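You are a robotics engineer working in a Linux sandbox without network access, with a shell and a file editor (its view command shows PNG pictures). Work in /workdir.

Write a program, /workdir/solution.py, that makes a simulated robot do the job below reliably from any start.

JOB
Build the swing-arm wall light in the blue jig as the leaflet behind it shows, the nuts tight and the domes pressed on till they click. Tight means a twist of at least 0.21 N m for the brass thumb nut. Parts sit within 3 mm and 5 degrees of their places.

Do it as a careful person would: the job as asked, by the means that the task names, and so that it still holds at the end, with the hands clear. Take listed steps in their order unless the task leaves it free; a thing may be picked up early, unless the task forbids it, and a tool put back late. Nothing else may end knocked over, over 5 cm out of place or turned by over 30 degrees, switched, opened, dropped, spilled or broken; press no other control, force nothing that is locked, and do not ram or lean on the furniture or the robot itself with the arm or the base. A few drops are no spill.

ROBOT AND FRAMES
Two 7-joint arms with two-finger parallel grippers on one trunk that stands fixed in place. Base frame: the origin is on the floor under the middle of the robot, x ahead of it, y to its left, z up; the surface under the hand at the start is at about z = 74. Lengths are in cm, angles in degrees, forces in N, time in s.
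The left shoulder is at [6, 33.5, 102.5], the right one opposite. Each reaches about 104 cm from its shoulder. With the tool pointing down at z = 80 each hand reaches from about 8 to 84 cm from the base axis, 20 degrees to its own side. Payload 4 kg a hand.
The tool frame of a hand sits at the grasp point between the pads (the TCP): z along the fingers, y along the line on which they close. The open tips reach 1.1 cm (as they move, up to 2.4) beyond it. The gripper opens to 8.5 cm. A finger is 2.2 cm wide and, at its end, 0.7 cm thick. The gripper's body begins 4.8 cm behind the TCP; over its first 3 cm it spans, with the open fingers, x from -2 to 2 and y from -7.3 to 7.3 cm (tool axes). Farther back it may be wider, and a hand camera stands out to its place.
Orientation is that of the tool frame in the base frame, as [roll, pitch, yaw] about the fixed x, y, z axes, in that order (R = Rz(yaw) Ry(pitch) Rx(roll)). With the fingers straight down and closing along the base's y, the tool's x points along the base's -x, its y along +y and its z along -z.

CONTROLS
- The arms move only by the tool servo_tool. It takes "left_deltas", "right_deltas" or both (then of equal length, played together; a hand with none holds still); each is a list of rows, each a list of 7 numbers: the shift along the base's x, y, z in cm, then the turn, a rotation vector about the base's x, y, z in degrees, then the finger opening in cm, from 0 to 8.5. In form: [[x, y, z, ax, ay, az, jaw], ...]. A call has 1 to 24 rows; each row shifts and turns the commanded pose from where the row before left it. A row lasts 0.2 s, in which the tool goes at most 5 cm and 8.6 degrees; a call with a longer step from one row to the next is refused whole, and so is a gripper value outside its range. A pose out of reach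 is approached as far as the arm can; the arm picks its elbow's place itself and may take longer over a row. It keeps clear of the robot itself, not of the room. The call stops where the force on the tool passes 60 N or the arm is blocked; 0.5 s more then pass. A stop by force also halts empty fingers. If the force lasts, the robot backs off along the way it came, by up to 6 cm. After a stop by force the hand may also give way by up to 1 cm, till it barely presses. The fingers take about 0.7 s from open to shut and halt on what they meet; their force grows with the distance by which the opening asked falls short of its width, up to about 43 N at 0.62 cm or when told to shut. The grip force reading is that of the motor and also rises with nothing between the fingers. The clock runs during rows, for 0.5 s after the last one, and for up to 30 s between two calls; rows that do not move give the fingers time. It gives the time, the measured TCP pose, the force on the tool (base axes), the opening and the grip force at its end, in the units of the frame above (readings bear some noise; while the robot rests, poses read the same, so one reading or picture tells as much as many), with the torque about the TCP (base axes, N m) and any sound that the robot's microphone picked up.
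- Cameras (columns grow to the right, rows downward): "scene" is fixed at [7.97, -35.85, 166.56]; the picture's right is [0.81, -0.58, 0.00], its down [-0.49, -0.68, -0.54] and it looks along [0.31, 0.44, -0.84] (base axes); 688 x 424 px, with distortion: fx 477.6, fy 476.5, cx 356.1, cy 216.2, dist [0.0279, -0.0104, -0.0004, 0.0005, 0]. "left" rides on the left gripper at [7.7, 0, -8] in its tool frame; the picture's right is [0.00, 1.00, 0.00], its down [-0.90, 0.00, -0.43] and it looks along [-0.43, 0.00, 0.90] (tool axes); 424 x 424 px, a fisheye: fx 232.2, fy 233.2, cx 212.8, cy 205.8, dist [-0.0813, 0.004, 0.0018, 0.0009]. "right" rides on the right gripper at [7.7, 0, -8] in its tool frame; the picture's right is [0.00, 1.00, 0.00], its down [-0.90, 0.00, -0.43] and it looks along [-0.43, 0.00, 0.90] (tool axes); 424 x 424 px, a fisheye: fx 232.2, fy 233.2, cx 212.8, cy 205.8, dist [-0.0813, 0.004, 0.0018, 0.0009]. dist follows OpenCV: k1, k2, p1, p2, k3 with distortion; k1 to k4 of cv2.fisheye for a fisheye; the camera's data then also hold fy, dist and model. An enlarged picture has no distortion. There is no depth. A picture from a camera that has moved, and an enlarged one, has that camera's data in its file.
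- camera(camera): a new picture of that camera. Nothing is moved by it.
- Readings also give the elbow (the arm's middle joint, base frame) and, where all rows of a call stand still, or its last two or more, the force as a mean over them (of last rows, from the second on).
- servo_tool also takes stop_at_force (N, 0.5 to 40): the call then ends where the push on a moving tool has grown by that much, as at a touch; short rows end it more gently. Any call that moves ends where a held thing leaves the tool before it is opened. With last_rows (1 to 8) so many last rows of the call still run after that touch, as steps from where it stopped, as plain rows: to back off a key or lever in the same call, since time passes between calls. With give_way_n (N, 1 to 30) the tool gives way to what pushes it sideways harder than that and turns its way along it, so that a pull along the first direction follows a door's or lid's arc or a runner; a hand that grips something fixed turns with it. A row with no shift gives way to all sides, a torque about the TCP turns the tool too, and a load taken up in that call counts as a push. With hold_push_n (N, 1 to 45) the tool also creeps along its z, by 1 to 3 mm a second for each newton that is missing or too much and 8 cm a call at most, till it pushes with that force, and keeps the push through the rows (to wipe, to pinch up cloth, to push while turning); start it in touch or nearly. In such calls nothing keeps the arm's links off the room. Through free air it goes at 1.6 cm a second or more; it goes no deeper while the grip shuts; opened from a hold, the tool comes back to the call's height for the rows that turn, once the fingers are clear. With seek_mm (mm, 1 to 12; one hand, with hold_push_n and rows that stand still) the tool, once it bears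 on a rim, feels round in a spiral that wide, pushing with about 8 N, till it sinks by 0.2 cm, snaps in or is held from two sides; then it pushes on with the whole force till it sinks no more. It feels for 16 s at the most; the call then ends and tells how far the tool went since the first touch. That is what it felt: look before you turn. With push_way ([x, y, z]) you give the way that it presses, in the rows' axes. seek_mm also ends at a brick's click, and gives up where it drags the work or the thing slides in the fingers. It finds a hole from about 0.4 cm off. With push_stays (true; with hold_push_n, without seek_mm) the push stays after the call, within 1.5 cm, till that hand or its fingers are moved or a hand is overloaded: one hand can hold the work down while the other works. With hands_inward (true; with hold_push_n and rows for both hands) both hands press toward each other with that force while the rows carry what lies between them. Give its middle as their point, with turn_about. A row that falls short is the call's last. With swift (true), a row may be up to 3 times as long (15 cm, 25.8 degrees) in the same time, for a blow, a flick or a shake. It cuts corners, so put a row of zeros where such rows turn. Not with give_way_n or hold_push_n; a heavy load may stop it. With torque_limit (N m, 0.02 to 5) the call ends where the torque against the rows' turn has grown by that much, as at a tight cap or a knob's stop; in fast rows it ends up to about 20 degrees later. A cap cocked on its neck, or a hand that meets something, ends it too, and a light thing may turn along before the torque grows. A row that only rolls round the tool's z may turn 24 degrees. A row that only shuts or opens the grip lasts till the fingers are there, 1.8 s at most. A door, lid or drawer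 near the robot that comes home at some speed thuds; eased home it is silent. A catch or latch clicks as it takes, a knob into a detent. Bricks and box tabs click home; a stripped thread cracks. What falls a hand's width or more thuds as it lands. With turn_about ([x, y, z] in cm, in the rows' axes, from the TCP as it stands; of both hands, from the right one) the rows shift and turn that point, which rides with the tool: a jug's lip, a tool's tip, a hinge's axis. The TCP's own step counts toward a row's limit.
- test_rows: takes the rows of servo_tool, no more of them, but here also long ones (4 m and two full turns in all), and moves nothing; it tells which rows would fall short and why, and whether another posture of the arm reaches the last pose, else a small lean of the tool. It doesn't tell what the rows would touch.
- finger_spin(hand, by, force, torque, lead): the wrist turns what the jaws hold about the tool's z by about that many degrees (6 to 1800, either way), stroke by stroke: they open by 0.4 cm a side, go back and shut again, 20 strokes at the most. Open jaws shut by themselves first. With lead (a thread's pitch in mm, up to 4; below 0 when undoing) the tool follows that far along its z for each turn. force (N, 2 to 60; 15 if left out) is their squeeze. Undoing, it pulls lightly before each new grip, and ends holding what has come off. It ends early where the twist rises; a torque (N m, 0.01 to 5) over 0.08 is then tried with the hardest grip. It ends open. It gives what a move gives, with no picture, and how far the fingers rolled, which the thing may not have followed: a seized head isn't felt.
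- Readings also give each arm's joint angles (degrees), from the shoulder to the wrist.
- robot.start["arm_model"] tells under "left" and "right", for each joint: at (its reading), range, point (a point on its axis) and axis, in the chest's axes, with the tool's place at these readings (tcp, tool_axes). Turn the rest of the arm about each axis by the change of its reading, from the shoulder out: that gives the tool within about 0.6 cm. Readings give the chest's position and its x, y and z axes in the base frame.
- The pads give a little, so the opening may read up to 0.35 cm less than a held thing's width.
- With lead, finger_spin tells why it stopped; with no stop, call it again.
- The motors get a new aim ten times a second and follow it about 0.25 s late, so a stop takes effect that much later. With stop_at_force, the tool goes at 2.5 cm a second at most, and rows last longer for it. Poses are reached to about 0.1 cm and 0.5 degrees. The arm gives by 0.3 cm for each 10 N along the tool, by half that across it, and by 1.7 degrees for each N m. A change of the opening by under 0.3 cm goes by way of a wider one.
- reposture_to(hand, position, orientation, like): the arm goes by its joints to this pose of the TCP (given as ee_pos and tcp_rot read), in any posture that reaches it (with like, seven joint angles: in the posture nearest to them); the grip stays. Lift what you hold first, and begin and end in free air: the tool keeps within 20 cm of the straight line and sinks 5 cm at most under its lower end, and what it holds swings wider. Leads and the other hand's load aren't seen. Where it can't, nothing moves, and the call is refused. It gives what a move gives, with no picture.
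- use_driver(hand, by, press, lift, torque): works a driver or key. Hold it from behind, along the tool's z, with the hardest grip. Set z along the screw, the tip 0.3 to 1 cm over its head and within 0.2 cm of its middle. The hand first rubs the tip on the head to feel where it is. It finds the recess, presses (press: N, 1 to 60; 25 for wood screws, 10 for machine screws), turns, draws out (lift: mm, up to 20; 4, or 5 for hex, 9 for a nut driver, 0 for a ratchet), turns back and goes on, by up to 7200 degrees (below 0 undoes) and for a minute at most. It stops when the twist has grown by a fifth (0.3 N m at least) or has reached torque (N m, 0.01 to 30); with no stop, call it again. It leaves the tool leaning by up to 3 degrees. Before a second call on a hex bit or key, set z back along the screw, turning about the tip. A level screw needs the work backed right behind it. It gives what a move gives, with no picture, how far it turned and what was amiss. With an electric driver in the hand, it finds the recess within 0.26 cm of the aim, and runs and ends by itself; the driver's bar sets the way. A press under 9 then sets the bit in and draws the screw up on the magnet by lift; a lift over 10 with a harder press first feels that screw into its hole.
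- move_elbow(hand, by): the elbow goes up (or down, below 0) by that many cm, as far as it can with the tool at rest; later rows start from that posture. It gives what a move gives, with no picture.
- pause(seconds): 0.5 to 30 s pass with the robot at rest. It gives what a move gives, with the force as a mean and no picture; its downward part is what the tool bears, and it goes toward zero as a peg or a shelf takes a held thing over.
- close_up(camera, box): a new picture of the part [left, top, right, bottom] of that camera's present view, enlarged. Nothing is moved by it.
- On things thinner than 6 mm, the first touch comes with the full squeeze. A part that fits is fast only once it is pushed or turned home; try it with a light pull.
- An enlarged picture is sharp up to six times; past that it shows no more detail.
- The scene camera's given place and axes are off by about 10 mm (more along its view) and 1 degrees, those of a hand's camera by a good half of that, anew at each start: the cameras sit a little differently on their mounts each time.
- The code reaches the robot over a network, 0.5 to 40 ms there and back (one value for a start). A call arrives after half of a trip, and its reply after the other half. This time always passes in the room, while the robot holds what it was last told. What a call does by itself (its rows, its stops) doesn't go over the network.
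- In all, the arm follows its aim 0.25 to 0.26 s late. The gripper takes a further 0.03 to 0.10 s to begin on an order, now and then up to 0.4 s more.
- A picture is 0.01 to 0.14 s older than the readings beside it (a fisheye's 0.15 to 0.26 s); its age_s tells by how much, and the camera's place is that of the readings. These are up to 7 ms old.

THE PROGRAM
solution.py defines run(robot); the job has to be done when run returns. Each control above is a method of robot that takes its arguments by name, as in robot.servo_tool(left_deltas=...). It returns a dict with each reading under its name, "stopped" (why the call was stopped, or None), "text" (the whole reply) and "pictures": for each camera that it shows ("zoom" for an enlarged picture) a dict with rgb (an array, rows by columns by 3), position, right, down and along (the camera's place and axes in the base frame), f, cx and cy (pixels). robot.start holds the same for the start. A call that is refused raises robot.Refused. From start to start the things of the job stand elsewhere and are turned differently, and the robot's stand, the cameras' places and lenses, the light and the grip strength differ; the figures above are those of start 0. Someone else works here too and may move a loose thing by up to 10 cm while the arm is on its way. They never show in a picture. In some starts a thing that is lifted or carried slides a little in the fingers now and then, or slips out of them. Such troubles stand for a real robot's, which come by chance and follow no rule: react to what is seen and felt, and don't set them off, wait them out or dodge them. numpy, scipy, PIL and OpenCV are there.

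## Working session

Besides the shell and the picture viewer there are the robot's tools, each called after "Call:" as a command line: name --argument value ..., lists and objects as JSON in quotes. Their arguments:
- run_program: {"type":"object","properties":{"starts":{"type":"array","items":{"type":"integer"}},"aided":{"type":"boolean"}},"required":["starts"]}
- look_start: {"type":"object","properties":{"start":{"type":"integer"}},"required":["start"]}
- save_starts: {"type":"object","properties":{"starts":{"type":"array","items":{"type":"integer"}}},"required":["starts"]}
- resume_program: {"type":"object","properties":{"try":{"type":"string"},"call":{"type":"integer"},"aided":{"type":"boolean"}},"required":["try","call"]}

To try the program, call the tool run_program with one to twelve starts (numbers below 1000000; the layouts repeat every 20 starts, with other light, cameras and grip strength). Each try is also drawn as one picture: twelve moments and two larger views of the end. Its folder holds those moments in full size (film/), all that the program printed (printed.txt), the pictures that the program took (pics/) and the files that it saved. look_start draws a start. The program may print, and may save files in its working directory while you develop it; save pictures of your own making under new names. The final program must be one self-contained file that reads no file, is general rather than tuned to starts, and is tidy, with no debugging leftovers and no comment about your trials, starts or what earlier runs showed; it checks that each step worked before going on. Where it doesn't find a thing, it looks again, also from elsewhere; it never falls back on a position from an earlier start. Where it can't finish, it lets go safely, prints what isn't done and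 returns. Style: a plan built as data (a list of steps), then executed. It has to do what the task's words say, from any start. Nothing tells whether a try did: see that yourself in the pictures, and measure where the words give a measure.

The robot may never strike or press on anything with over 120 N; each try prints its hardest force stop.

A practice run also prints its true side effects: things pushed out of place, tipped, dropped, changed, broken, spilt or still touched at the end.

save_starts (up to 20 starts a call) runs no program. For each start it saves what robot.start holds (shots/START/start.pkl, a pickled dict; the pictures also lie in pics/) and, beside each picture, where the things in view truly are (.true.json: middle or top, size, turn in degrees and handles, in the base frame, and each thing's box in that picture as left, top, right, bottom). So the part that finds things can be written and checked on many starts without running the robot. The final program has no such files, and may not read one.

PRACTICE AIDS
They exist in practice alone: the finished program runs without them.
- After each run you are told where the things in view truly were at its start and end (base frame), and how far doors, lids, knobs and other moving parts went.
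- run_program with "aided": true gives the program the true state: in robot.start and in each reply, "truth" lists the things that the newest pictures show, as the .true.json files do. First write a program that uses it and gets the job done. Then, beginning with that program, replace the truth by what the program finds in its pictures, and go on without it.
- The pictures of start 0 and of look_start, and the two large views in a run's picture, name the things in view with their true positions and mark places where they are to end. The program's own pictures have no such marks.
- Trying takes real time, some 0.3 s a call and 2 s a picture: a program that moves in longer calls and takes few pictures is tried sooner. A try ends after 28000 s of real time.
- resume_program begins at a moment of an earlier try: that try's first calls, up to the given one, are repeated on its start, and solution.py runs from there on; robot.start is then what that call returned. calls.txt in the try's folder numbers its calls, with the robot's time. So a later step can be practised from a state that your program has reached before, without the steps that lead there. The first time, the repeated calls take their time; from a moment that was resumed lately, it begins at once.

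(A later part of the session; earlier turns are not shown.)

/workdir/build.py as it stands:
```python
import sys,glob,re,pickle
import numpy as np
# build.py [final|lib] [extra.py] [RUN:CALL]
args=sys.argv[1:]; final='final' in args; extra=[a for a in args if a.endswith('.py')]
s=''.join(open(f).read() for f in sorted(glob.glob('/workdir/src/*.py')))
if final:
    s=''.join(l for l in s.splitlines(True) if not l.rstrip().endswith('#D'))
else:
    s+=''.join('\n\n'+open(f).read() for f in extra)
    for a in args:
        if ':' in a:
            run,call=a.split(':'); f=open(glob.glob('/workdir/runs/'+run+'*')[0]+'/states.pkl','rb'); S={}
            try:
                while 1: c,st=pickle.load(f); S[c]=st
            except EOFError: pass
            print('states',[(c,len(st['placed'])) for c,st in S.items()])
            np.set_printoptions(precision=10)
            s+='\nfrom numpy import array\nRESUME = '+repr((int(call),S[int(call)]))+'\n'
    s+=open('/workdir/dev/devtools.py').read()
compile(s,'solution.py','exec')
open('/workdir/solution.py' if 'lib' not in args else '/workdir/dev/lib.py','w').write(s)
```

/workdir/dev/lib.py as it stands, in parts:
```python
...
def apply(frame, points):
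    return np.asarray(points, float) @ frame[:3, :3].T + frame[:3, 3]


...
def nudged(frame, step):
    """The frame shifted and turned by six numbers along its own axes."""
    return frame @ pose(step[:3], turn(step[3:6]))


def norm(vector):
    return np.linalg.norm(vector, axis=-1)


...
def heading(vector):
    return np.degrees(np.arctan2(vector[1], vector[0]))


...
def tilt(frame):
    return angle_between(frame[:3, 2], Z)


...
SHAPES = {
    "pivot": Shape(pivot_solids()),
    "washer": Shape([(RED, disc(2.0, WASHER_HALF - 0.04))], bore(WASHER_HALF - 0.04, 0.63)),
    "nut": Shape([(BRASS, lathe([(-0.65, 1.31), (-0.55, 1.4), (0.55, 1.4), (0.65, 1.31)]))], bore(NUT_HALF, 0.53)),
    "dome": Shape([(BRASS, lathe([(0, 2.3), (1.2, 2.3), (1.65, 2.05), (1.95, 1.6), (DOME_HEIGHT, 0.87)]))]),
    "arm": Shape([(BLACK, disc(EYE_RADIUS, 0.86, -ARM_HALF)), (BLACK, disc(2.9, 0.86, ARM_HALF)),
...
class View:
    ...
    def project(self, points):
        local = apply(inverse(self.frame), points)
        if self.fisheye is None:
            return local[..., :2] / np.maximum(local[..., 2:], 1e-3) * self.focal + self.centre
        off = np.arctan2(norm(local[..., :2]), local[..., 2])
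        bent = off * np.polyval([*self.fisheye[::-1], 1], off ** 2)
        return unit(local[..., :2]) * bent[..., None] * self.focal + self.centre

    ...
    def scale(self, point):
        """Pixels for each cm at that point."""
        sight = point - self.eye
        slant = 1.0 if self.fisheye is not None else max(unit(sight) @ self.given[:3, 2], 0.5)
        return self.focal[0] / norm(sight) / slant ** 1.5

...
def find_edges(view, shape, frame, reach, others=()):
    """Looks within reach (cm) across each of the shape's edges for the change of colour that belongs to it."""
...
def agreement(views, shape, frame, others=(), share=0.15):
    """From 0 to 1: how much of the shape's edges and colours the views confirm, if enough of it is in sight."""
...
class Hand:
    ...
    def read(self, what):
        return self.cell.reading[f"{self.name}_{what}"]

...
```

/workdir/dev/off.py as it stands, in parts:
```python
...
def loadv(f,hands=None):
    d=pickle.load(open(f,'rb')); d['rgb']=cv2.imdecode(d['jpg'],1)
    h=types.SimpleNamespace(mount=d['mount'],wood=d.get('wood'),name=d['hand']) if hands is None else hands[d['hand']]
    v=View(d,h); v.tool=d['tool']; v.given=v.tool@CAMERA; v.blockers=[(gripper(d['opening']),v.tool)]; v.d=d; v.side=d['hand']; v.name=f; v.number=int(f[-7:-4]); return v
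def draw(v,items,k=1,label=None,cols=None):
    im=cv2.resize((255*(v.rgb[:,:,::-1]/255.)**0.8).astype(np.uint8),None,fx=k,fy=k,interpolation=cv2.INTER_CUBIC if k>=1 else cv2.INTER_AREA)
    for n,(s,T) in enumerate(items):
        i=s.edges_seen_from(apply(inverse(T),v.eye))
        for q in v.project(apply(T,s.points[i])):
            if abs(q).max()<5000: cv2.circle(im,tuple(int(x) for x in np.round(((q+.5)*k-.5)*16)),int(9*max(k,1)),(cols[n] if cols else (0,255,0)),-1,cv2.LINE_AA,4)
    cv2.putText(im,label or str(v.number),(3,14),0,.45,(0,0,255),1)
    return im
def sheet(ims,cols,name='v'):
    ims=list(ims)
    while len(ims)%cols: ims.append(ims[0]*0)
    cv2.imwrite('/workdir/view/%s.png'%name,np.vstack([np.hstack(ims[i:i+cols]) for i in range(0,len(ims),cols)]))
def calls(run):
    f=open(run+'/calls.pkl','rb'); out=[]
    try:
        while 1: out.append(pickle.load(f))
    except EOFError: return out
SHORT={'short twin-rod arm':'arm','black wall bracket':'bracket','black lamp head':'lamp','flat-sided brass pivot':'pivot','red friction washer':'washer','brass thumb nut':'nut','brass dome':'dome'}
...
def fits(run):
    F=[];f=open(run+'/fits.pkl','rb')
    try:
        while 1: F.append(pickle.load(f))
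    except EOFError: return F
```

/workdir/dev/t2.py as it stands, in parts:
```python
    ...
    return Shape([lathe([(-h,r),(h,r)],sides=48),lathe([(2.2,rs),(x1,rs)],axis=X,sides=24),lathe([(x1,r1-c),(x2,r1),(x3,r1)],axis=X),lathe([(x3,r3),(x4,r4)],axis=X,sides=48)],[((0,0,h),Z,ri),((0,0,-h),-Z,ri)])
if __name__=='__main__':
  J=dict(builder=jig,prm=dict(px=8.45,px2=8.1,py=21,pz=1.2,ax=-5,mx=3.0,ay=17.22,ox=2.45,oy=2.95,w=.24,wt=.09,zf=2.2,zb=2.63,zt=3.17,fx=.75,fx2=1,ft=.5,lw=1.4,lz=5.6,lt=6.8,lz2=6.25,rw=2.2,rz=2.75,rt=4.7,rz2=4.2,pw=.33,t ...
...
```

```bash
cd /workdir && cat src/f_grips.py src/h_plan.py dev/devtools.py dev/off.py dev/sub.py dev/vf.py
```

```text
# ---------------------------------------------------------------- choosing a part, a hand and a grip

# The fingers close on `width` at `point` of the part, and their tips go past it by one of the overlaps. The tool may
# be turned by the spins about the part's z, by the rolls about its x, and by the pitches about the line of closing.
Site = namedtuple("Site", "width point overlaps spins rolls pitches")
ANY_SPIN, SOME_ROLL = range(0, 360, 15), (0, 10, -10, 20, -20, 32, -32)
SITES = {
    "pivot": Site(1.0, (0, 0, 4.6), (1.3,), ANY_SPIN, (0,), (0, 12, -12, 24, -24)),
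    "washer": Site(4.0, (0, 0, 0), (0.4, 0.09), ANY_SPIN, (0,), (0,)),
    "nut": Site(2.8, (0, 0, 0), (0.35,), ANY_SPIN, (0,), (0,)),
    "dome": Site(4.6, (0, 0, 0.6), (0.38,), ANY_SPIN, (0,), (0,)),
    "arm": Site(3.6, (1.5, 0, 0), (0.65,), (0, 180), (0,), (0,)),
    "lamp": Site(2.78, (4.15, 0, 0), (0.8, 0.4), (0, 180), SOME_ROLL, (0, 8, -8)),
    "bracket": Site(1.18, (3.85, 0, 0), (0.7, 0.35), (0, 180), SOME_ROLL, (0, 8, -8)),
}
# These will do to set a part down on a free spot, the right way up, but not to build it in.
EYE_SITES = [Site(4.6, (0, 0, 0), (0.6,), range(0, 360, 30), (0,), range(-75, 76, 15)),
             Site(1.72, (0, 0, 0), (0.6,), (0, 180), (90, -90), range(-90, 91, 15))]
ROUGH_SITES = {
    "pivot": [Site(1.0, (0, 0, 3.6), (0.8, 0.35), ANY_SPIN, (0,), range(-105, 106, 15))],
    "washer": [SITES["washer"]._replace(pitches=range(-90, 91, 15))],
    "nut": [SITES["nut"]._replace(overlaps=(0.6, 0.2), pitches=range(-90, 91, 15)),
            Site(1.3, (0, 0, 0), (0.7,), range(0, 360, 180), (90, -90), range(0, 360, 15))],
    "dome": [SITES["dome"]._replace(overlaps=(0.7, 0.35), pitches=range(-180, 180, 10))],
    "arm": [SITES["arm"]._replace(point=(x, 0, 0), pitches=(0, 15, -15)) for x in (1.5, -1.0, 4.0, -3.5)],
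    **{kind: [*(SITES[kind]._replace(point=(x, 0, 0), rolls=range(-120, 121, 12), pitches=(0, 20, -20))
                for x in places), *EYE_SITES]
       for kind, places in (("lamp", (4.15, 5.3, 6.4)), ("bracket", (3.85, 5.0, 6.0)))},
}
# A part that is let go at up to this tilt falls back into its usual rest.
SELF_RIGHTING = 42
Choice = namedtuple("Choice", "cost part hand site grip opening target", defaults=(None, None))


def seats(cell, slot):
    """The poses in which the part for this slot may end."""
    def centre(pocket):
        pivot = cell.placed.get(PIVOTS[pocket])
        place = apply(cell.jig, (*POCKETS[pocket], slot.height))
        return place if pivot is None or slot.kind == "pivot" else np.r_[pivot.frame[:2, 3], place[2]]

    ends = [centre(pocket) for pocket in slot.pockets]
    if slot.kind == "arm":
        yaws = [heading(ends[1] - ends[0])]
    elif slot.kind in SLOPES:
        yaws = [heading(apply(cell.jig, (*FORKS[slot.pockets[0]], 0)) - ends[0])]
    else:
        yaws = heading(cell.jig[:3, 0]) + np.arange(0, 360, 180 if slot.kind == "pivot" else 15)
    return [pose(np.mean(ends, axis=0), turn(yaw * Z)) for yaw in yaws]


def lean_of(tool):
    return 180 - tilt(tool)


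def strain(hand, tool):
    """How awkward that pose is for the arm; infinite if it, or the way in to it, is out of reach."""
    if tool[2, 2] > -0.05 or not (hand.may_reach(tool) and hand.may_reach(shifted(tool, 10 * Z))):
        return np.inf
    stretch = norm(tool[:3, 3] - 30.95 * tool[:3, 2] - hand.shoulder)
    return (hand.wrist_turn(tool) / 135) ** 4 + (lean_of(tool) / 30) ** 2 + (stretch / 66) ** 8 + (28 / stretch) ** 8


@functools.lru_cache(maxsize=None)
def grips_at(site):
    """The tool's poses in the part's frame, each with its cost."""
    grips = []
    for overlap, roll, pitch, spin in itertools.product(site.overlaps, site.rolls, site.pitches, site.spins):
        axes = turn(roll * X) @ turn(spin * Z) @ DOWN @ turn(pitch * Y)
        grips.append((pose(site.point - (tip_depth(site.width) - overlap) * axes[:, 2], axes),
                      abs(pitch) / 30 + abs(roll) / 100 + 2 * site.overlaps.index(overlap)))
    return grips


def ways_to_grip(cell, parts, sites, most_lean=45):
    """All choices within the arms' reach. The earlier sites cost less; so do grips unlike those that have failed."""
    options = []
    for (rank, site), hand, part in itertools.product(enumerate(sites), cell.hands, parts):
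        for grip, cost in grips_at(site):
            tool = part.frame @ grip
            cost += strain(hand, tool) + rank / 2 + 4 * max(0.7 - part.quality, 0)
            cost += sum(penalty for other, failed, penalty in cell.setbacks if other is hand
                        and norm(tool[:3, 3] - failed[:3, 3]) < 2 and np.trace(tool[:3, :3] @ failed[:3, :3].T) > 2.87)
            if np.isfinite(cost) and lean_of(tool) < most_lean:
                options.append(Choice(cost, part, hand, site, grip))
    return options


def with_opening(cell, option):
    """The option with the widest useful opening at which the fingers can come in and close; None if they cannot."""
    tool, width, things = option.part.frame @ option.grip, option.site.width, cell.things(option.part)
    if collides(option.grip, width + 0.9, [(option.part.shape, pose())], 0):
        return None
    for margin, extra in ((0.4, 0.0), (0.1, 1.5)):
        if not (collides(tool, width, things, margin) or collides(tool @ pose(-10 * Z), WIDE_OPEN, things, margin)):
            for room in (2.0, 1.4, 0.9):
                if not any(collides(tool @ pose(-back * Z), width + room, things, margin) for back in (0, 1.5, 4)):
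                    return option._replace(cost=option.cost + extra + 2.0 - room, opening=width + room)
    return None


def cramped(tool, width, things):
    """Whether the fingers would have no room to let go there and draw back."""
    return any(collides(shifted(tool, 0.35 * Z) @ pose(-back * Z), width + 0.8, things, 0.05) for back in (0, 5))


def choose(cell, options, targets):
    """The best of the options for bringing a part to one of the targets; None if none will do."""
    best = None
    options = [option._replace(cost=option.cost + norm(option.part.middle - targets[0][:3, 3]) / 6)
               for option in options]
    for option in sorted(options, key=lambda option: option.cost):
        limit, things = np.inf if best is None else best.cost, cell.things(option.part)
        if option.cost >= limit:
            break
        ends = sorted(((strain(option.hand, target @ option.grip), target) for target in targets), key=lambda end: end[0])
        if option.cost + ends[0][0] < limit and (option := with_opening(cell, option)):
            best = next((option._replace(cost=option.cost + cost, target=target) for cost, target in ends
                         if option.cost + cost < limit and not cramped(target @ option.grip, option.site.width, things)),
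                        best)
    return best


def in_reach(cell, choice):
    """Asks the robot whether the arm can go the whole way; if not, that grip is not considered again."""
    start, end = choice.part.frame @ choice.grip, choice.target @ choice.grip
    cell.make_room_for(choice.hand)
    if choice.hand.can_go(start @ pose(-10 * Z), start, shifted(start, 5 * Z), shifted(end, 9 * Z), end):
        return True
    dbg("   out of reach", choice.hand.name, start[:3, 3], end[:3, 3], cell.robot.last_text[:200])  #D
    cell.setbacks.append((choice.hand, start, np.inf))
    return False


def free_rests(cell, part, on_plate):
    """Poses in which the part would rest by itself on the board, or also on the jig's plate; roomy, near ones first."""
    spots, rests = grid((-19, 7), (-36, 37), 2.0), []
    for yaw in range(0, 360, 30):
        axes = turn(yaw * Z) @ turn(SLOPES.get(part.kind, 0) * Y)
        corners = (part.shape.corners - part.shape.middle) @ axes.T
        outline = corners[ConvexHull(corners[:, :2]).vertices[::3]] * [1, 1, 0]
        offsets = np.vstack([outline * share for share in (1.15, 0.7, 0.35)])
        places = cell.ground((spots[:, None] + offsets).reshape(-1, 3)).reshape(len(spots), -1, 3)
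        level = (np.ptp(places[..., 2], axis=1) < 0.01) & (on_plate | (places[:, 0, 2] < cell.jig[2, 3] + 0.5))
        things = [(shape, frame) for shape, frame in cell.things(part) if shape not in (BOARD, TABLE)]
        gaps = np.min([shape.gap(apply(inverse(frame), places[level].reshape(-1, 3) + height * Z))
                       for shape, frame in things for height in (1.3, 3.5, 5.5)], axis=0).reshape(level.sum(), -1)
        rests += [(norm(place - part.middle) / 8 - min(gap, 4),
                   pose(place - corners[:, 2].min() * Z, cell.jig[:3, :3] @ axes) @ pose(-part.shape.middle))
                  for place, gap in zip(cell.ground(spots[level]), gaps.min(1)) if gap > 1.2]
    return [rest for _, rest in sorted(rests, key=lambda entry: entry[0])]


def set_down_at(cell, option, rest, most_tilt):
    """The option with a target over that rest, tilted if that spares the tool some lean; None if it cannot be done."""
    shape, middle = option.part.shape, pose(apply(rest, option.part.shape.middle))
    upright = turn_onto((rest @ option.grip)[:3, 2], -Z)
    target = middle @ pose(axes=turn(np.clip(norm(upright) - 20, 0, most_tilt) * unit(upright))) @ inverse(middle) @ rest
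    lowest = min(apply(target, shape.corners)[:, 2].min(),
                 apply(target @ option.grip, gripper(option.site.width + 1.1).corners)[:, 2].min() - 0.1)
    target = shifted(target, (apply(rest, shape.corners)[:, 2].min() - lowest) * Z)
    tool = target @ option.grip
    if strain(option.hand, tool) < 3 + (lean_of(tool) / 30) ** 2:
        if not cramped(tool, option.site.width + 0.6, cell.things(option.part)):
            return option._replace(target=target)
    return None


def relays(cell, part, targets, on_plate):
    """Ways to move the part to a free spot: first those that right it for the way to a target, then any other."""
    def lean_left(option):
        return max(lean_of(option.grip) - SELF_RIGHTING, 0)

    options = [option._replace(cost=option.cost + (lean_left(option) / 30) ** 2)
               for option in ways_to_grip(cell, [part], ROUGH_SITES[part.kind], most_lean=85)]
    rests = free_rests(cell, part, on_plate)[:300]
    for most_tilt in (SELF_RIGHTING, 180):
        ranked = sorted((option for option in options if most_tilt == 180 or lean_left(option) < 86),
                        key=lambda option: option.cost if most_tilt < 180 else lean_of(part.frame @ option.grip))
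        free = sorted(itertools.islice(filter(None, (with_opening(cell, option) for option in ranked)), 12),
                      key=lambda option: option.cost)
        for rest in rests if free else []:
            choice = next(filter(None, (set_down_at(cell, option, rest, most_tilt) for option in free)), None)
            if choice and choose(cell, ways_to_grip(cell, [Part(part.kind, rest)], [SITES[part.kind]]), targets):
                yield choice


# ---------------------------------------------------------------- the plan, as on the leaflet

Slot = namedtuple("Slot", "kind pockets height")
Step = namedtuple("Step", "action slot")
PIVOTS = {pocket: Slot("pivot", (pocket,), 2.68) for pocket in ("right", "left", "middle")}
PLAN = [
    *(Step(put_on, slot) for slot in PIVOTS.values()),
    Step(put_on, Slot("arm", ("left", "middle"), 4.18)),
    Step(put_on, Slot("lamp", ("right",), 4.18)),
    *(Step(put_on, Slot("washer", (pocket,), 5.28)) for pocket in PIVOTS),
    Step(put_on, Slot("bracket", ("left",), 6.38)),
    Step(put_on, Slot("arm", ("right", "middle"), 6.38)),
    *(Step(action, Slot("nut", (pocket,), 7.93)) for pocket in PIVOTS for action in (put_on, tighten)),
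    *(Step(action, Slot("dome", (pocket,), 7.49)) for pocket in PIVOTS for action in (put_on, press)),
]
SLOTS = list(dict.fromkeys(step.slot for step in PLAN))
TRIES_PER_STEP = 7


def steps_left(cell):
    return [step for step in PLAN
            if step.slot not in cell.placed or (step.action is not put_on and not cell.placed[step.slot].fast)]


def work(cell):
    failures, unsure = Counter(), False
    while (steps := steps_left(cell)) and failures[steps[0]] < TRIES_PER_STEP:
        step = steps[0]
        save_state(cell)  #D
        try:
            if unsure:
                take_stock(cell, {*cell.placed, *(failed.slot for failed in failures)})
            else:
                step.action(cell, step.slot)
            unsure = False
        except Trouble as why:
            print(f"{describe(step)}: {why}")
            dbg("TROUBLE", describe(step), why)  #D
            failures[step] += 1
            unsure = True


def describe(step):
    return f"{step.action.__name__.replace('_', ' ')} the {step.slot.kind} ({' and '.join(step.slot.pockets)})"


def run(robot):
    cell = Cell(robot)
    try:
        cell.find_jig()
        cell.calibrate()
        cell.survey()
        work(cell)
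    except Trouble as why:
        print(why)
    for action, hand in itertools.product((free_hand, Cell.park), cell.hands):
        with contextlib.suppress(Trouble):
            action(cell, hand)
    for step in steps_left(cell):
        print("not done:", describe(step))


# ---- development only
import pickle, os, sys, time as _time
_LOG = [None]
np.set_printoptions(precision=2, suppress=True, linewidth=220)
_T0 = _time.time(); _VIEWS = [0]; _CELL = [None]
def dbg(*a):
    t = _CELL[0].reading.get("time") if _CELL[0] else 0
    n = getattr(_CELL[0].robot, "count", 0) if _CELL[0] else 0
    print("[%d %.0fs]" % (n, t), *[("%.3f" % x if isinstance(x, (float, np.floating)) else x) for x in a], flush=True, file=_LOG[0] or sys.stdout)
def notes(reply):
    skip = ("time", "left_", "right_", "chest", "left joints", "right joints")
    return " | ".join(l for l in reply["text"].split("\n") if not l.startswith(skip))
def keep_view(hand, view, shot):
    _VIEWS[0] += 1; view.number = _VIEWS[0]; view.side = hand.name
    if getattr(hand.cell.robot, "live", False):
        d = {k: v for k, v in shot.items() if k != "rgb"}
        d.update(tool=view.tool, opening=hand.read("opening"), hand=hand.name, mount=hand.mount.copy(), wood=hand.wood, call=hand.cell.robot.count, jig=hand.cell.jig, jpg=cv2.imencode(".png", shot["rgb"])[1])
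        os.makedirs("v", exist_ok=True); pickle.dump(d, open("v/%03d.pkl" % view.number, "wb"))
class Recorder:
    live = True
    def __init__(self, robot):
        self.real, self.start, self.Refused, self.count, self.last_text, self.truths = robot, robot.start, robot.Refused, 0, '', []
        self.log = open("calls.pkl", "wb"); pickle.dump(robot.start, self.log)
    def __getattr__(self, name):
        def call(**kw):
            self.count += 1
            r = getattr(self.real, name)(**kw)
            self.last_text = r['text']
            if name in ('close_up', 'camera') and 'truth' in r: self.truths.append(r['truth'])
            pickle.dump((name, kw, {k: v for k, v in r.items() if k != "pictures"}), self.log); self.log.flush()
            return r
        return call
_init = Cell.__init__
def _cell_init(self, robot):
    _init(self, robot); _CELL[0] = self
Cell.__init__ = _cell_init
def keep_fit(view, kind, frame):
    if getattr(view.hand, "cell", None) and getattr(view.hand.cell.robot, "live", False):
        pickle.dump((view.number, kind, frame), open("fits.pkl", "ab"))
_SHORT = {'short twin-rod arm':'arm','black wall bracket':'bracket','black lamp head':'lamp','flat-sided brass pivot':'pivot','red friction washer':'washer','brass thumb nut':'nut','brass dome':'dome'}
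def check_survey(cell):
    T = {}
    for truth in getattr(cell.robot, "truths", [])[-8:]:
        for t in (truth["things"] if isinstance(truth, dict) else truth):
            if t["name"] in _SHORT: T[_SHORT[t["name"]], tuple(np.round(t["centre"], 1))] = t
    if not T: return
    out = []
    for p in cell.loose:
        e = min((p.middle - np.array(c) for k, c in T if k == p.kind), key=norm, default=np.full(3, 99.))
        if norm(e) > 0.4: out.append("%s off %s q%.2f;" % (p.kind, e.round(1), p.quality))
    for k, c in T:
        if not any(p.kind == k and norm(p.middle[:2] - c[:2]) < 1.5 for p in [*cell.loose, *cell.placed.values()]): out.append("UNSEEN %s %s size %s;" % (k, np.array(c), T[k, c].get("size")))
    dbg("   vs truth:", *out)
def state_of(cell):
    P = lambda p: p and (p.kind, p.frame.tolist(), float(p.quality), bool(p.fast))
    return dict(jig=cell.jig.tolist(), loose=[P(p) for p in cell.loose], placed=[(tuple(s), P(p)) for s, p in cell.placed.items()],
                hands=[dict(mount=h.mount.tolist(), wood=h.wood.tolist(), jaw=h.jaw, aim=h.aim.tolist(), load=P(h.load), hold=None if h.hold is None else h.hold.tolist(), shoulder=h.shoulder.tolist(), lens={k: v for k, v in h.lens.items() if k != "rgb"}) for h in cell.hands])
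def save_state(cell):
    if getattr(cell.robot, "live", False):
        pickle.dump((cell.robot.count, state_of(cell)), open("states.pkl", "ab"))
def restore(robot, st):
    cell = Cell.__new__(Cell); _CELL[0] = cell
    cell.robot, cell.reading = robot, dict(robot.start)
    def P(p):
        if not p: return None
        q = Part(p[0], np.array(p[1]), p[2]); q.fast = p[3]; return q
    cell.clicks, cell.setbacks = 0, []
    cell.jig = np.array(st["jig"]); cell.loose = [P(p) for p in st["loose"]]; cell.placed = {next(o for o in SLOTS if tuple(o[:2]) == tuple(s[:2])): P(p) for s, p in st["placed"]}
    cell.hands = []
    for d, name, side in zip(st["hands"], ("left", "right"), (1, -1)):
        h = Hand.__new__(Hand); h.cell, h.name, h.side = cell, name, side
        for k in ("mount", "wood", "aim", "shoulder"): setattr(h, k, np.array(d[k]))
        h.jaw, h.load, h.hold = d["jaw"], P(d["load"]), d["hold"] and np.array(d["hold"])
        h.site = h.load and SITES[h.load.kind]; h.lens = dict(d["lens"], rgb=np.zeros((424, 424, 3), np.uint8)); cell.hands.append(h)
    if "time" not in cell.reading: cell.reading = robot.real.pause(seconds=0.5); robot.count += 1
    for k, v in st.get("extra", {}).items(): setattr(cell, k, v)
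    return cell
if "run" in globals():
    _run = run
    def run(robot):
        rec = Recorder(robot); _LOG[0] = open("log.txt", "w")
        if "RESUME" in globals():
            rec.count = RESUME[0]; _VIEWS[0] = 500
            globals().get("resumed", work)(restore(rec, RESUME[1]))
        else:
            _run(rec)
        print("real time %.0f s, cpu %.0f s, %d views" % (_time.time() - _T0, _time.process_time(), _VIEWS[0]))
import sys,glob,json,types
exec(open('/workdir/dev/lib.py').read())
def loadv(f,hands=None):
    d=pickle.load(open(f,'rb')); d['rgb']=cv2.imdecode(d['jpg'],1)
    h=types.SimpleNamespace(mount=d['mount'],wood=d.get('wood'),name=d['hand']) if hands is None else hands[d['hand']]
    v=View(d,h); v.tool=d['tool']; v.given=v.tool@CAMERA; v.blockers=[(gripper(d['opening']),v.tool)]; v.d=d; v.side=d['hand']; v.name=f; v.number=int(f[-7:-4]); return v
def draw(v,items,k=1,label=None,cols=None):
    im=cv2.resize((255*(v.rgb[:,:,::-1]/255.)**0.8).astype(np.uint8),None,fx=k,fy=k,interpolation=cv2.INTER_CUBIC if k>=1 else cv2.INTER_AREA)
    for n,(s,T) in enumerate(items):
        i=s.edges_seen_from(apply(inverse(T),v.eye))
        for q in v.project(apply(T,s.points[i])):
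            if abs(q).max()<5000: cv2.circle(im,tuple(int(x) for x in np.round(((q+.5)*k-.5)*16)),int(9*max(k,1)),(cols[n] if cols else (0,255,0)),-1,cv2.LINE_AA,4)
    cv2.putText(im,label or str(v.number),(3,14),0,.45,(0,0,255),1)
    return im
def sheet(ims,cols,name='v'):
    ims=list(ims)
    while len(ims)%cols: ims.append(ims[0]*0)
    cv2.imwrite('/workdir/view/%s.png'%name,np.vstack([np.hstack(ims[i:i+cols]) for i in range(0,len(ims),cols)]))
def calls(run):
    f=open(run+'/calls.pkl','rb'); out=[]
    try:
        while 1: out.append(pickle.load(f))
    except EOFError: return out
SHORT={'short twin-rod arm':'arm','black wall bracket':'bracket','black lamp head':'lamp','flat-sided brass pivot':'pivot','red friction washer':'washer','brass thumb nut':'nut','brass dome':'dome'}
def start_truth(run):
    s=int(run.rstrip('/').split('start')[1])%20; T={}
    for c in ('scene','left','right'):
        for t in json.load(open(f'/workdir/shots/{s}/pics/000_{c}.true.json'))['things']: T[(SHORT[t['name']],tuple(t['centre']))]=t
    return T
def true_jig(run):
    w=max((k[1] for k in start_truth(run) if k[0]=='washer'),key=lambda c:c[1]); return pose([w[0]+19.5,w[1]-18.5,75.2])
def setwood(vs,jig):
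    g=apply(jig,[(x,y,0) for x in np.arange(-22,9,1.) for y in np.arange(-39,40,1.) if not(-9.5<x and abs(y)<22)])
    for side in('left','right'):
        c=[]
        for v in vs:
            if v.side==side:
                q=v.project(g); q=q[v.inside(q)].round().astype(int); c.append(v.rgb[q[:,1],q[:,0]])
        for v in vs:
            if v.side==side: v.hand.wood=np.median(np.vstack(c),0)
def fits(run):
    F=[];f=open(run+'/fits.pkl','rb')
    try:
        while 1: F.append(pickle.load(f))
    except EOFError: return F
def sub(f,a,b,n=1):
    f='/workdir/src/'+[x for x in __import__('os').listdir('/workdir/src') if x.startswith(f)][0] if len(f)==1 else f
    s=open(f).read(); assert a in s,(f,a); open(f,'w').write(s.replace(a,b) if n==0 else s.replace(a,b,n))
def between(f,a,b,new):
    f='/workdir/src/'+[x for x in __import__('os').listdir('/workdir/src') if x.startswith(f)][0] if len(f)==1 else f
    s=open(f).read(); i=s.index(a); j=s.index(b,i+1) if b else len(s); open(f,'w').write(s[:i]+new+s[j:])
exec(open('/workdir/dev/off.py').read())
# vf.py run cols k numbers...   (numbers may be a-b); G: draw gripper too
run_=glob.glob('runs/'+sys.argv[1]+'*')[0] if not sys.argv[1].startswith('runs') else sys.argv[1]
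nums=[]; G='G' in sys.argv; N='N' in sys.argv
for a in sys.argv[4:]:
    if a in 'GN': continue
    a=[int(x) for x in a.split('-')]; nums+=range(a[0],a[-1]+1)
F=[]
try:
    f=open(run_+'/fits.pkl','rb')
    while 1: F.append(pickle.load(f))
except (EOFError,FileNotFoundError): pass
ims=[]
for n in nums:
    v=loadv(run_+'/v/%03d.pkl'%n); it=[(SHAPES[k],T) for m,k,T in F if m==n and not N]; cols=[(0,255,0)]*len(it)
    if G: it+=v.blockers; cols+=[(255,0,255)]
    ims.append(draw(v,it,float(sys.argv[3]),label='%d c%d'%(n,v.d['call']),cols=cols))
sheet(ims,int(sys.argv[2]))
```

```bash
cd /workdir && ls runs | tail -30 && ls dev && python3 build.py lib && cat > /tmp/t.py <<'E'
exec(open('/workdir/dev/off.py').read())
C=calls(glob.glob('runs/019*start4')[0])
for i in range(150,175):
    n,kw,r=C[i]
    print(i,n,[k for k in kw], len(r.get('truth',[])) if 'truth' in r else None)
print(C[170][2]['truth'][:2])
E
python3 /tmp/t.py; grep -n -E "lamp" runs/019*start4/log.txt | head -20 | cut -c1-200
```

```text
012_start3
013_start0
014_start0
015_start0
015_start1
015_start2
015_start3
016_start0
017_start16
017_start20
017_start21
017_start4
017_start5
017_start6
017_start8
017_start9
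018_start8
018_start9
019_start11
019_start13
019_start14
019_start15
019_start18
019_start19
019_start20
019_start21
019_start4
019_start5
019_start8
019_start9
c1.py
c2.py
c3.py
c4.py
cal1.py
d1.py
devtools.py
f1.py
fitdev.py
g1.py
g2.py
h1.py
lib.py
lib0.py
off.py
r1.py
r2.py
r3.py
s1.py
s2.py
s3.py
s4.py
s5.py
sub.py
t1.py
t2.py
t3.py
t4.py
vf.py
x_p1.py
x_p2.py
x_p3.py
x_p4.py
x_survey.py
x_t.py
x_w.py
150 servo_tool ['left_deltas', 'stop_at_force'] 16
151 servo_tool ['left_deltas'] 16
152 servo_tool ['left_deltas'] 16
153 servo_tool ['left_deltas'] 16
154 pause ['seconds'] 16
155 close_up ['camera', 'box'] 16
156 servo_tool ['left_deltas'] 16
157 servo_tool ['left_deltas'] 16
158 servo_tool ['left_deltas'] 16
159 servo_tool ['left_deltas', 'stop_at_force'] 16
160 servo_tool ['left_deltas', 'stop_at_force'] 16
161 servo_tool ['left_deltas'] 16
162 servo_tool ['left_deltas'] 16
163 pause ['seconds'] 16
164 close_up ['camera', 'box'] 16
165 test_rows ['left_deltas'] 16
166 servo_tool ['left_deltas'] 16
167 test_rows ['right_deltas'] 16
168 servo_tool ['right_deltas'] 16
169 pause ['seconds'] 16
170 close_up ['camera', 'box'] 16
171 servo_tool ['right_deltas'] 16
172 pause ['seconds'] 16
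173 close_up ['camera', 'box'] 16
174 servo_tool ['right_deltas'] 16
[{'name': 'short twin-rod arm', 'centre': [45.7, 7.8, 79.4], 'size': [24.2, 5.8, 1.8], 'yaw': 115.0, 'tilt': 0, 'foot_top_z': [78.5, 80.3]}, {'name': 'short twin-rod arm', 'centre': [36.5, -27.3, 76.1], 'size': [24.2, 5.8, 1.8], 'yaw': 178.0, 'tilt': 0, 'foot_top_z': [75.2, 77.0]}]
3:[61 79s] survey pivot 0.89 [21.7 25.6 77.8] 24; pivot 0.88 [33.7  3.4 78.3] 0; pivot 0.85 [28.8 35.5 78.3] 0; arm 0.95 [40.3 26.1 76. ] 0; arm 0.92 [ 36.5 -27.3  76. ] 0; lamp 0.92 [ 43.4 -39.8  76.
53:[167 229s] PICK lamp right [ 43.37 -39.78  76.64] 4.115 4.780 (4.15, 0, 0) 180.000 [ 0. -0.  0.] lean 11
54:[170 232s]    track 35 lamp [ 43.55 -39.9   76.65] 10.167 54.942 0.863
55:[173 234s]    track 36 lamp [ 43.55 -39.9   76.66] 10.876 54.889 0.869
57:[177 240s]    gripped lamp 2.750 24.000 [ 0.11  0.1  -0.01] [ 0.01 -0.4  -0.17] [0.7, -0.7, 0.5]
58:[178 241s] STEP lamp ('right',) 4.180
59:[181 245s]    held 37 lamp moved [ 0.02  0.   -0.02] [0.61 0.6  0.14] 0.868
63:[187 252s]    lowered lamp left 3.391 [0.04 0.01] [2.1, 0.0, 0.3]
65:[191 259s]    held 38 lamp moved [ 0.01  0.   -0.02] [ 0.03 -1.8  -1.68] 0.383
66:[193 260s]    held 39 lamp moved [ 0.07 -0.03 -0.24] [ -1.7  -20.53  -0.68] 0.944
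67:[195 261s]    held 40 lamp moved [-0.01  0.03 -0.02] [-0.23  0.28 -0.25] 0.936
71:[198 266s]    lowered lamp left 2.820 [0.05 0.  ] [0.4, 0.6, 1.0]
73:[202 275s]    held 41 lamp moved [ 0.03  0.   -0.03] [-0.22 -9.89  0.04] 0.953
77:[205 280s]    lowered lamp left 3.717 [0.04 0.02] [-0.2, 0.6, -1.7]
79:[210 289s]    confirm 42 lamp ('right',) [-0.01 -0.03  0.05] [0.06 0.08 1.23] 0.842 0.450
```

View /workdir/start0/pics/000_scene.png

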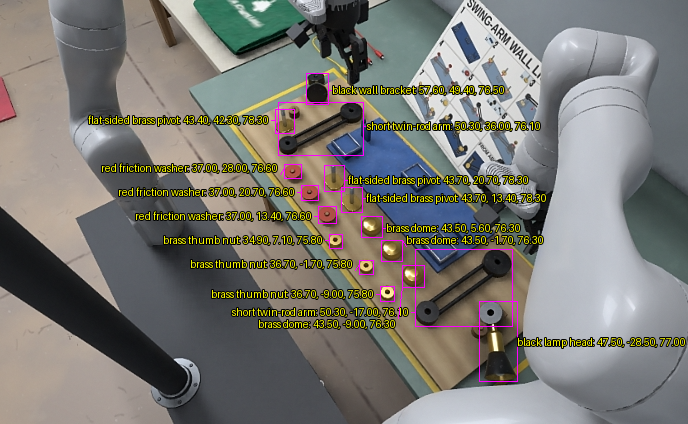

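```bash
cd /workdir && cat > /tmp/t.py <<'E'
exec(open('/workdir/dev/off.py').read())
run=glob.glob('runs/019*start4')[0]
C=calls(run); F=fits(run)
for i in range(173,192):
    n,kw,r=C[i]
    L=[t for t in r['truth'] if 'lamp' in t['name']]
    P=[t for t in r['truth'] if 'pivot' in t['name'] and t['centre'][1]<-10]
    print(i,n,[k for k in kw][1:], r.get('right_ee_pos'), r.get('right_tcp_rot'), r.get('right_force'), r.get('right_wrist_torque'),'|', [(t['centre'],t['yaw'],t['tilt'],t['foot_top_z']) for t in L+P])
for m,k,T in F:
    if 35<=m<=38: print(m,k,apply(T,SHAPES[k].middle),heading(T[:3,0]),tilt(T),T[:3,2])
E
python3 /tmp/t.py; sed -n 53,66p runs/019*start4/log.txt | cut -c1-220; python3 dev/vf.py 019_start4 3 0.9 35-40 G
```

```text
173 close_up ['box'] None None None None | [([43.5, -39.9, 76.7], -34.0, 14, [72.2, 81.2]), ([41.5, -17.7, 81.0], -90.0, 0, [77.9, 84.1])]
174 servo_tool [] [42.99, -41.22, 81.34] [-176.4, -10.4, 54.6] [-0.1, -0.4, 0.1] [0.01, -0.02, 0.03] | [([43.5, -39.9, 76.7], -34.0, 14, [72.2, 81.2]), ([41.5, -17.7, 81.0], -90.0, 0, [77.9, 84.1])]
175 servo_tool [] [42.89, -41.26, 81.19] [-175.7, -9.9, 55.0] [-0.9, 0.0, 0.5] [0.02, 0.0, 0.0] | [([43.5, -39.9, 76.7], -34.0, 14, [72.2, 81.2]), ([41.5, -17.7, 81.0], -90.0, 0, [77.9, 84.1])]
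176 servo_tool ['stop_at_force'] [42.99, -40.83, 78.11] [-175.7, -9.9, 55.0] [0.9, 0.1, 0.0] [0.0, 0.03, -0.04] | [([43.5, -39.9, 76.7], -34.0, 14, [72.2, 81.2]), ([41.5, -17.7, 81.0], -90.0, 0, [77.9, 84.1])]
177 servo_tool [] [42.99, -40.84, 78.12] [-175.7, -9.9, 55.0] [0.7, -0.7, 0.5] [-0.01, 0.0, -0.01] | [([43.5, -39.9, 76.7], -34.0, 14, [72.2, 81.2]), ([41.5, -17.7, 81.0], -90.0, 0, [77.9, 84.1])]
178 servo_tool [] [43.19, -40.84, 80.13] [-175.7, -9.9, 55.0] [-0.4, -0.5, -0.6] [-0.01, 0.0, -0.02] | [([43.7, -39.9, 78.7], -34.0, 14, [74.2, 83.2]), ([41.5, -17.7, 81.0], -90.0, 0, [77.9, 84.1])]
179 servo_tool [] [45.58, -17.75, 90.19] [-179.8, 0.2, 0.3] [0.2, 0.1, -1.4] [-0.01, 0.01, 0.02] | [([46.4, -17.7, 88.6], -90.0, 5, [85.4, 91.7]), ([41.5, -17.7, 81.0], -90.0, 0, [77.9, 84.1])]
180 pause [] [45.55, -17.75, 90.21] [-179.8, 0.2, -0.1] [0.0, 0.3, -1.2] [-0.02, 0.03, -0.01] | [([46.3, -17.8, 88.6], -90.0, 5, [85.5, 91.7]), ([41.5, -17.7, 81.0], -90.0, 0, [77.9, 84.1])]
181 close_up ['box'] None None None None | [([46.3, -17.8, 88.6], -90.0, 5, [85.5, 91.7]), ([41.5, -17.7, 81.0], -90.0, 0, [77.9, 84.1])]
182 servo_tool [] [45.53, -17.79, 88.72] [179.5, 0.9, 0.4] [-0.4, 0.5, 0.0] [0.0, -0.01, 0.01] | [([46.3, -17.8, 87.1], -90.0, 4, [84.0, 90.2]), ([41.5, -17.7, 81.0], -90.0, 0, [77.9, 84.1])]
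183 servo_tool [] [45.53, -17.78, 87.13] [179.5, 0.9, 0.4] [-0.1, -0.3, -1.2] [-0.03, 0.06, 0.02] | [([46.3, -17.8, 85.5], -90.0, 4, [82.4, 88.6]), ([41.5, -17.7, 81.0], -90.0, 0, [77.9, 84.1])]
184 servo_tool [] [45.54, -17.64, 87.21] [179.5, 0.9, 0.4] [0.8, 0.7, -1.3] [-0.02, 0.04, -0.01] | [([46.3, -17.6, 85.6], -90.0, 4, [82.5, 88.7]), ([41.5, -17.7, 81.0], -90.0, 0, [77.9, 84.1])]
185 servo_tool [] [45.47, -17.67, 87.15] [179.9, 0.6, -0.1] [0.0, 0.4, -1.6] [0.02, 0.02, -0.02] | [([46.2, -17.7, 85.5], -91.0, 5, [82.4, 88.6]), ([41.5, -17.7, 81.0], -90.0, 0, [77.9, 84.1])]
186 servo_tool [] [45.47, -17.66, 87.2] [179.9, 0.7, 0.4] [-0.1, 0.0, -1.3] [0.02, 0.04, 0.01] | [([46.2, -17.7, 85.6], -90.0, 5, [82.5, 88.7]), ([41.5, -17.7, 81.0], -90.0, 0, [77.9, 84.1])]
187 servo_tool ['stop_at_force'] [45.52, -17.68, 84.38] [179.8, 0.5, 0.5] [2.1, 0.0, 0.3] [-0.06, -0.06, 0.01] | [([46.3, -17.7, 82.8], -90.0, 9, [78.8, 86.8]), ([41.5, -17.7, 81.1], -90.0, 1, [77.9, 84.2])]
188 servo_tool ['hold_push_n', 'seek_mm', 'push_way'] [45.85, -17.68, 83.36] [179.3, 2.5, 0.1] [0.4, -0.3, 1.0] [0.0, -0.01, 0.02] | [([46.6, -17.7, 81.7], -92.0, 23, [76.2, 87.3]), ([41.4, -17.7, 81.4], -91.0, 17, [77.9, 85.0])]
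189 servo_tool [] [45.54, -17.71, 90.04] [179.9, 0.9, 0.1] [-0.3, -0.3, -1.1] [-0.02, 0.04, -0.03] | [([46.3, -17.7, 88.5], -92.0, 21, [83.0, 93.9]), ([41.2, -17.6, 81.3], -99.0, 8, [77.9, 84.7])]
190 pause [] [45.55, -17.7, 90.0] [179.9, 1.0, 0.1] [0.1, -0.5, -1.4] [0.02, 0.01, 0.01] | [([46.3, -17.7, 88.4], -92.0, 21, [83.0, 93.9]), ([41.2, -17.6, 81.3], -99.0, 8, [77.9, 84.7])]
191 close_up ['box'] None None None None | [([46.3, -17.7, 88.4], -92.0, 21, [83.0, 93.9]), ([41.2, -17.6, 81.3], -99.0, 8, [77.9, 84.7])]
35 lamp [ 43.55 -39.9   76.65] 54.94209318962298 10.166986733485949 [-0.08 -0.16  0.98]
36 lamp [ 43.55 -39.9   76.66] 54.88882778118399 10.875654085138757 [-0.04 -0.18  0.98]
37 lamp [ 46.39 -17.75  88.61] -0.45501905827645434 0.7898341691125118 [-0.01 -0.01  1.  ]
37 pivot [ 41.49 -17.71  80.97] -0.6593854406193748 0.0094977862925254 [ 0. -0.  1.]
38 lamp [ 46.38 -17.69  88.38] 1.4149895373995656 1.9457575662922009 [ 0.03 -0.    1.  ]
[167 229s] PICK lamp right [ 43.37 -39.78  76.64] 4.115 4.780 (4.15, 0, 0) 180.000 [ 0. -0.  0.] lean 11
[170 232s]    track 35 lamp [ 43.55 -39.9   76.65] 10.167 54.942 0.863
[173 234s]    track 36 lamp [ 43.55 -39.9   76.66] 10.876 54.889 0.869
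[175 236s]    settled 1 [ 0.07 -0.07  0.06] [ 0.01 -0.4  -0.17]
[177 240s]    gripped lamp 2.750 24.000 [ 0.11  0.1  -0.01] [ 0.01 -0.4  -0.17] [0.7, -0.7, 0.5]
[178 241s] STEP lamp ('right',) 4.180
[181 245s]    held 37 lamp moved [ 0.02  0.   -0.02] [0.61 0.6  0.14] 0.868
[181 245s]    pivot 37 [ 0. -0.] 0.009 False 0
[186 249s]    settled 2 [ 0.02 -0.03 -0.05] [-0.16  0.14 -0.05]
[187 252s]    short: right [-0.08 -0.01 -3.57] [0.16 0.44 0.09] [20.9, 30.8, -0.3, 107.0, 0.3, 42.7, -20.8] stopped in row 12 (right hand): the force on the tool changed by as much as was asked; the commanded pose now li
[187 252s]    lowered lamp left 3.391 [0.04 0.01] [2.1, 0.0, 0.3]
[188 256s]    sought [0.31 0.02 2.51] [0.4, -0.3, 1.0] the right tool went since the first touch: [0.34, -0.02, -0.95] | stopped in row 2 (right hand): it sank and bears again, or is held from two sides; t
[191 259s]    held 38 lamp moved [ 0.01  0.   -0.02] [ 0.03 -1.8  -1.68] 0.383
[193 260s]    held 39 lamp moved [ 0.07 -0.03 -0.24] [ -1.7  -20.53  -0.68] 0.944
```

View /workdir/view/v.png

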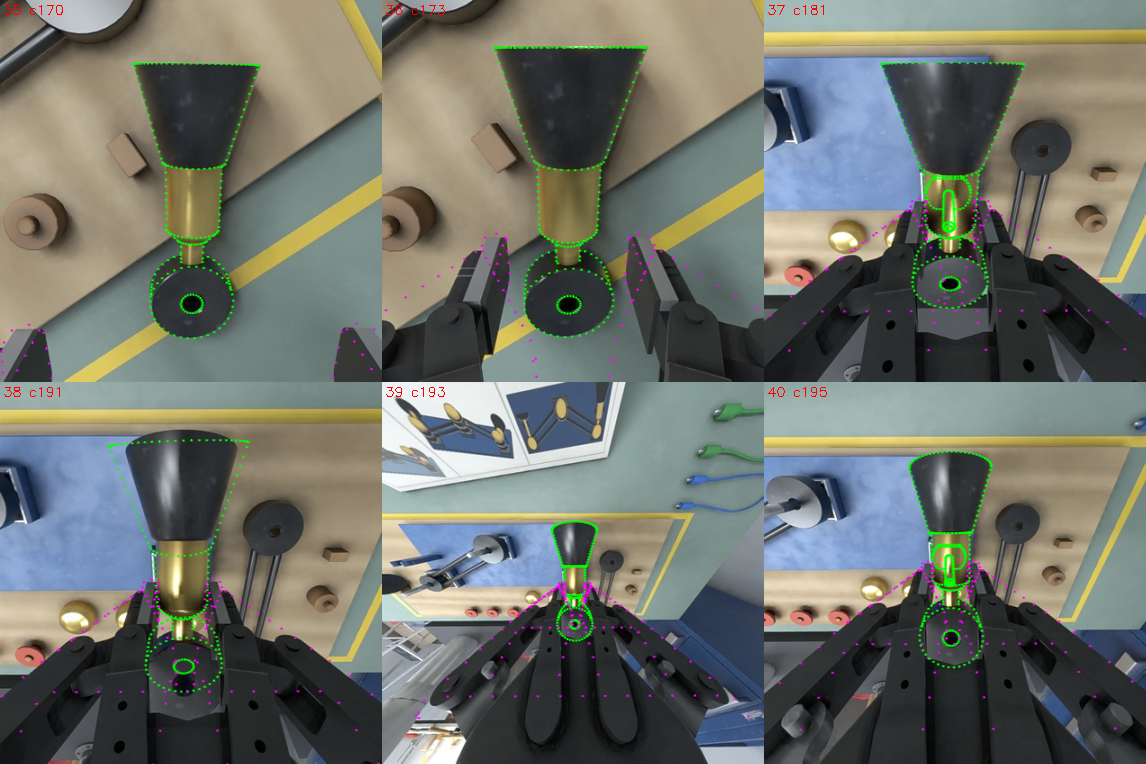

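```bash
cd /workdir && cat > /tmp/t.py <<'E'
exec(open('/workdir/dev/off.py').read())
run=glob.glob('runs/019*start4')[0]
F=fits(run); ims=[]
for n in (35,36,37):
    v=loadv(run+'/v/%03d.pkl'%n); T=[T for m,k,T in F if m==n and k=='lamp'][0]
    c=v.project(T[:3,3]); k=3.2
    for items in ([],[(SHAPES['lamp'],T)]):
        im=draw(v,[],k)
        for s,TT in items:
            e=find_edges(v,s,TT,0.15)
            for p,q,st in zip(v.project(apply(TT,e.points)),e.pixels,e.strength):
                cv2.circle(im,tuple(int(x) for x in (p+.5)*k),2,(0,255,0),-1); cv2.circle(im,tuple(int(x) for x in (q+.5)*k),1,(0,0,int(255*st)),-1)
        u,w=(c*k).astype(int); im=np.pad(im,((200,200),(200,200),(0,0)))[w+10:w+390,u+10:u+390]; ims.append(im)
    for r in (-8,-5,-2,0,2,5,8): print(n,r,'%.3f'%agreement([v],SHAPES['lamp'],nudged(T,[0,0,0,r,0,0])),end='; ')
    print()
sheet(ims[0::2]+ims[1::2],3)
E
python3 /tmp/t.py
```

```text
35 -8 0.762; 35 -5 0.799; 35 -2 0.841; 35 0 0.863; 35 2 0.887; 35 5 0.920; 35 8 0.919; 
36 -8 0.769; 36 -5 0.789; 36 -2 0.824; 36 0 0.869; 36 2 0.900; 36 5 0.901; 36 8 0.875; 
37 -8 0.825; 37 -5 0.830; 37 -2 0.859; 37 0 0.868; 37 2 0.856; 37 5 0.848; 37 8 0.848; 
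```

View /workdir/view/v.png

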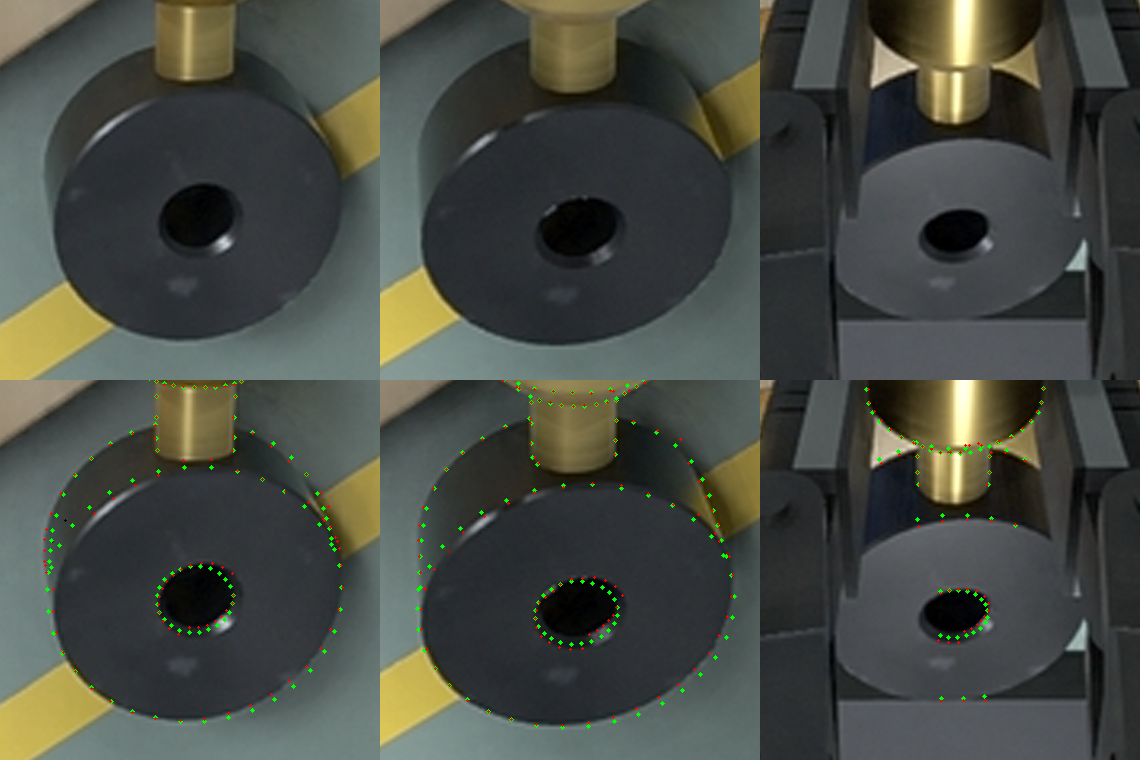

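```bash
cd /workdir && cat > dev/e1.py <<'E'
exec(open('/workdir/dev/off.py').read())
import re
def held_views(kinds, pat='01[79]'):
    out=[]
    for run in sorted(glob.glob('runs/'+pat+'*')):
        C=None; F=fits(run); seen=set()
        for l in open(run+'/log.txt'):
            m=re.match(r'\[(\d+) .*held (\d+) (\w+) .* ([\d.]+)$',l)
            if m and m[3] in kinds and float(m[4])>0.68:
                C=C or calls(run); n=int(m[2]); T=[T for a,k,T in F if a==n and k==m[3]][0]
                mid=apply(T,SHAPES[m[3]].middle)
                t=min([t for t in C[int(m[1])][2]['truth'] if SHORT.get(t['name'])==m[3]],key=lambda t:norm(t['centre']-mid),default=None)
                out.append((run,n,m[3],T,t))
    return out
if __name__=='__main__' and sys.argv[0].endswith('e1.py'):
    ims=[]
    for run,n,k,T,t in held_views(sys.argv[1:]):
        v=loadv(run+'/v/%03d.pkl'%n); c=v.project(T[:3,3]); s=30/v.scale(T[:3,3])
        if v.fisheye is not None: continue
        im=draw(v,[],s); u,w=(c*s).astype(int); im=np.pad(im,((200,200),(200,200),(0,0)))[w+105:w+295,u+105:u+295].copy()
        cv2.putText(im,'%s %d t%s f%.0f'%(run[5:].replace('_start','/'),n,t and t['tilt'],tilt(T)),(2,12),0,.4,(0,255,255),1); ims.append(im)
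    print(len(ims)); sheet(ims[:42],7)
E
python3 dev/e1.py lamp bracket
```

```text
Traceback (most recent call last):
  File "/workdir/dev/e1.py", line 17, in <module>
    for run,n,k,T,t in held_views(sys.argv[1:]):
                       ~~~~~~~~~~^^^^^^^^^^^^^^
  File "/workdir/dev/e1.py", line 6, in held_views
    C=None; F=fits(run); seen=set()
              ~~~~^^^^^
  File "<string>", line 42, in fits
FileNotFoundError: [Errno 2] No such file or directory: 'runs/017_start8/fits.pkl'
```

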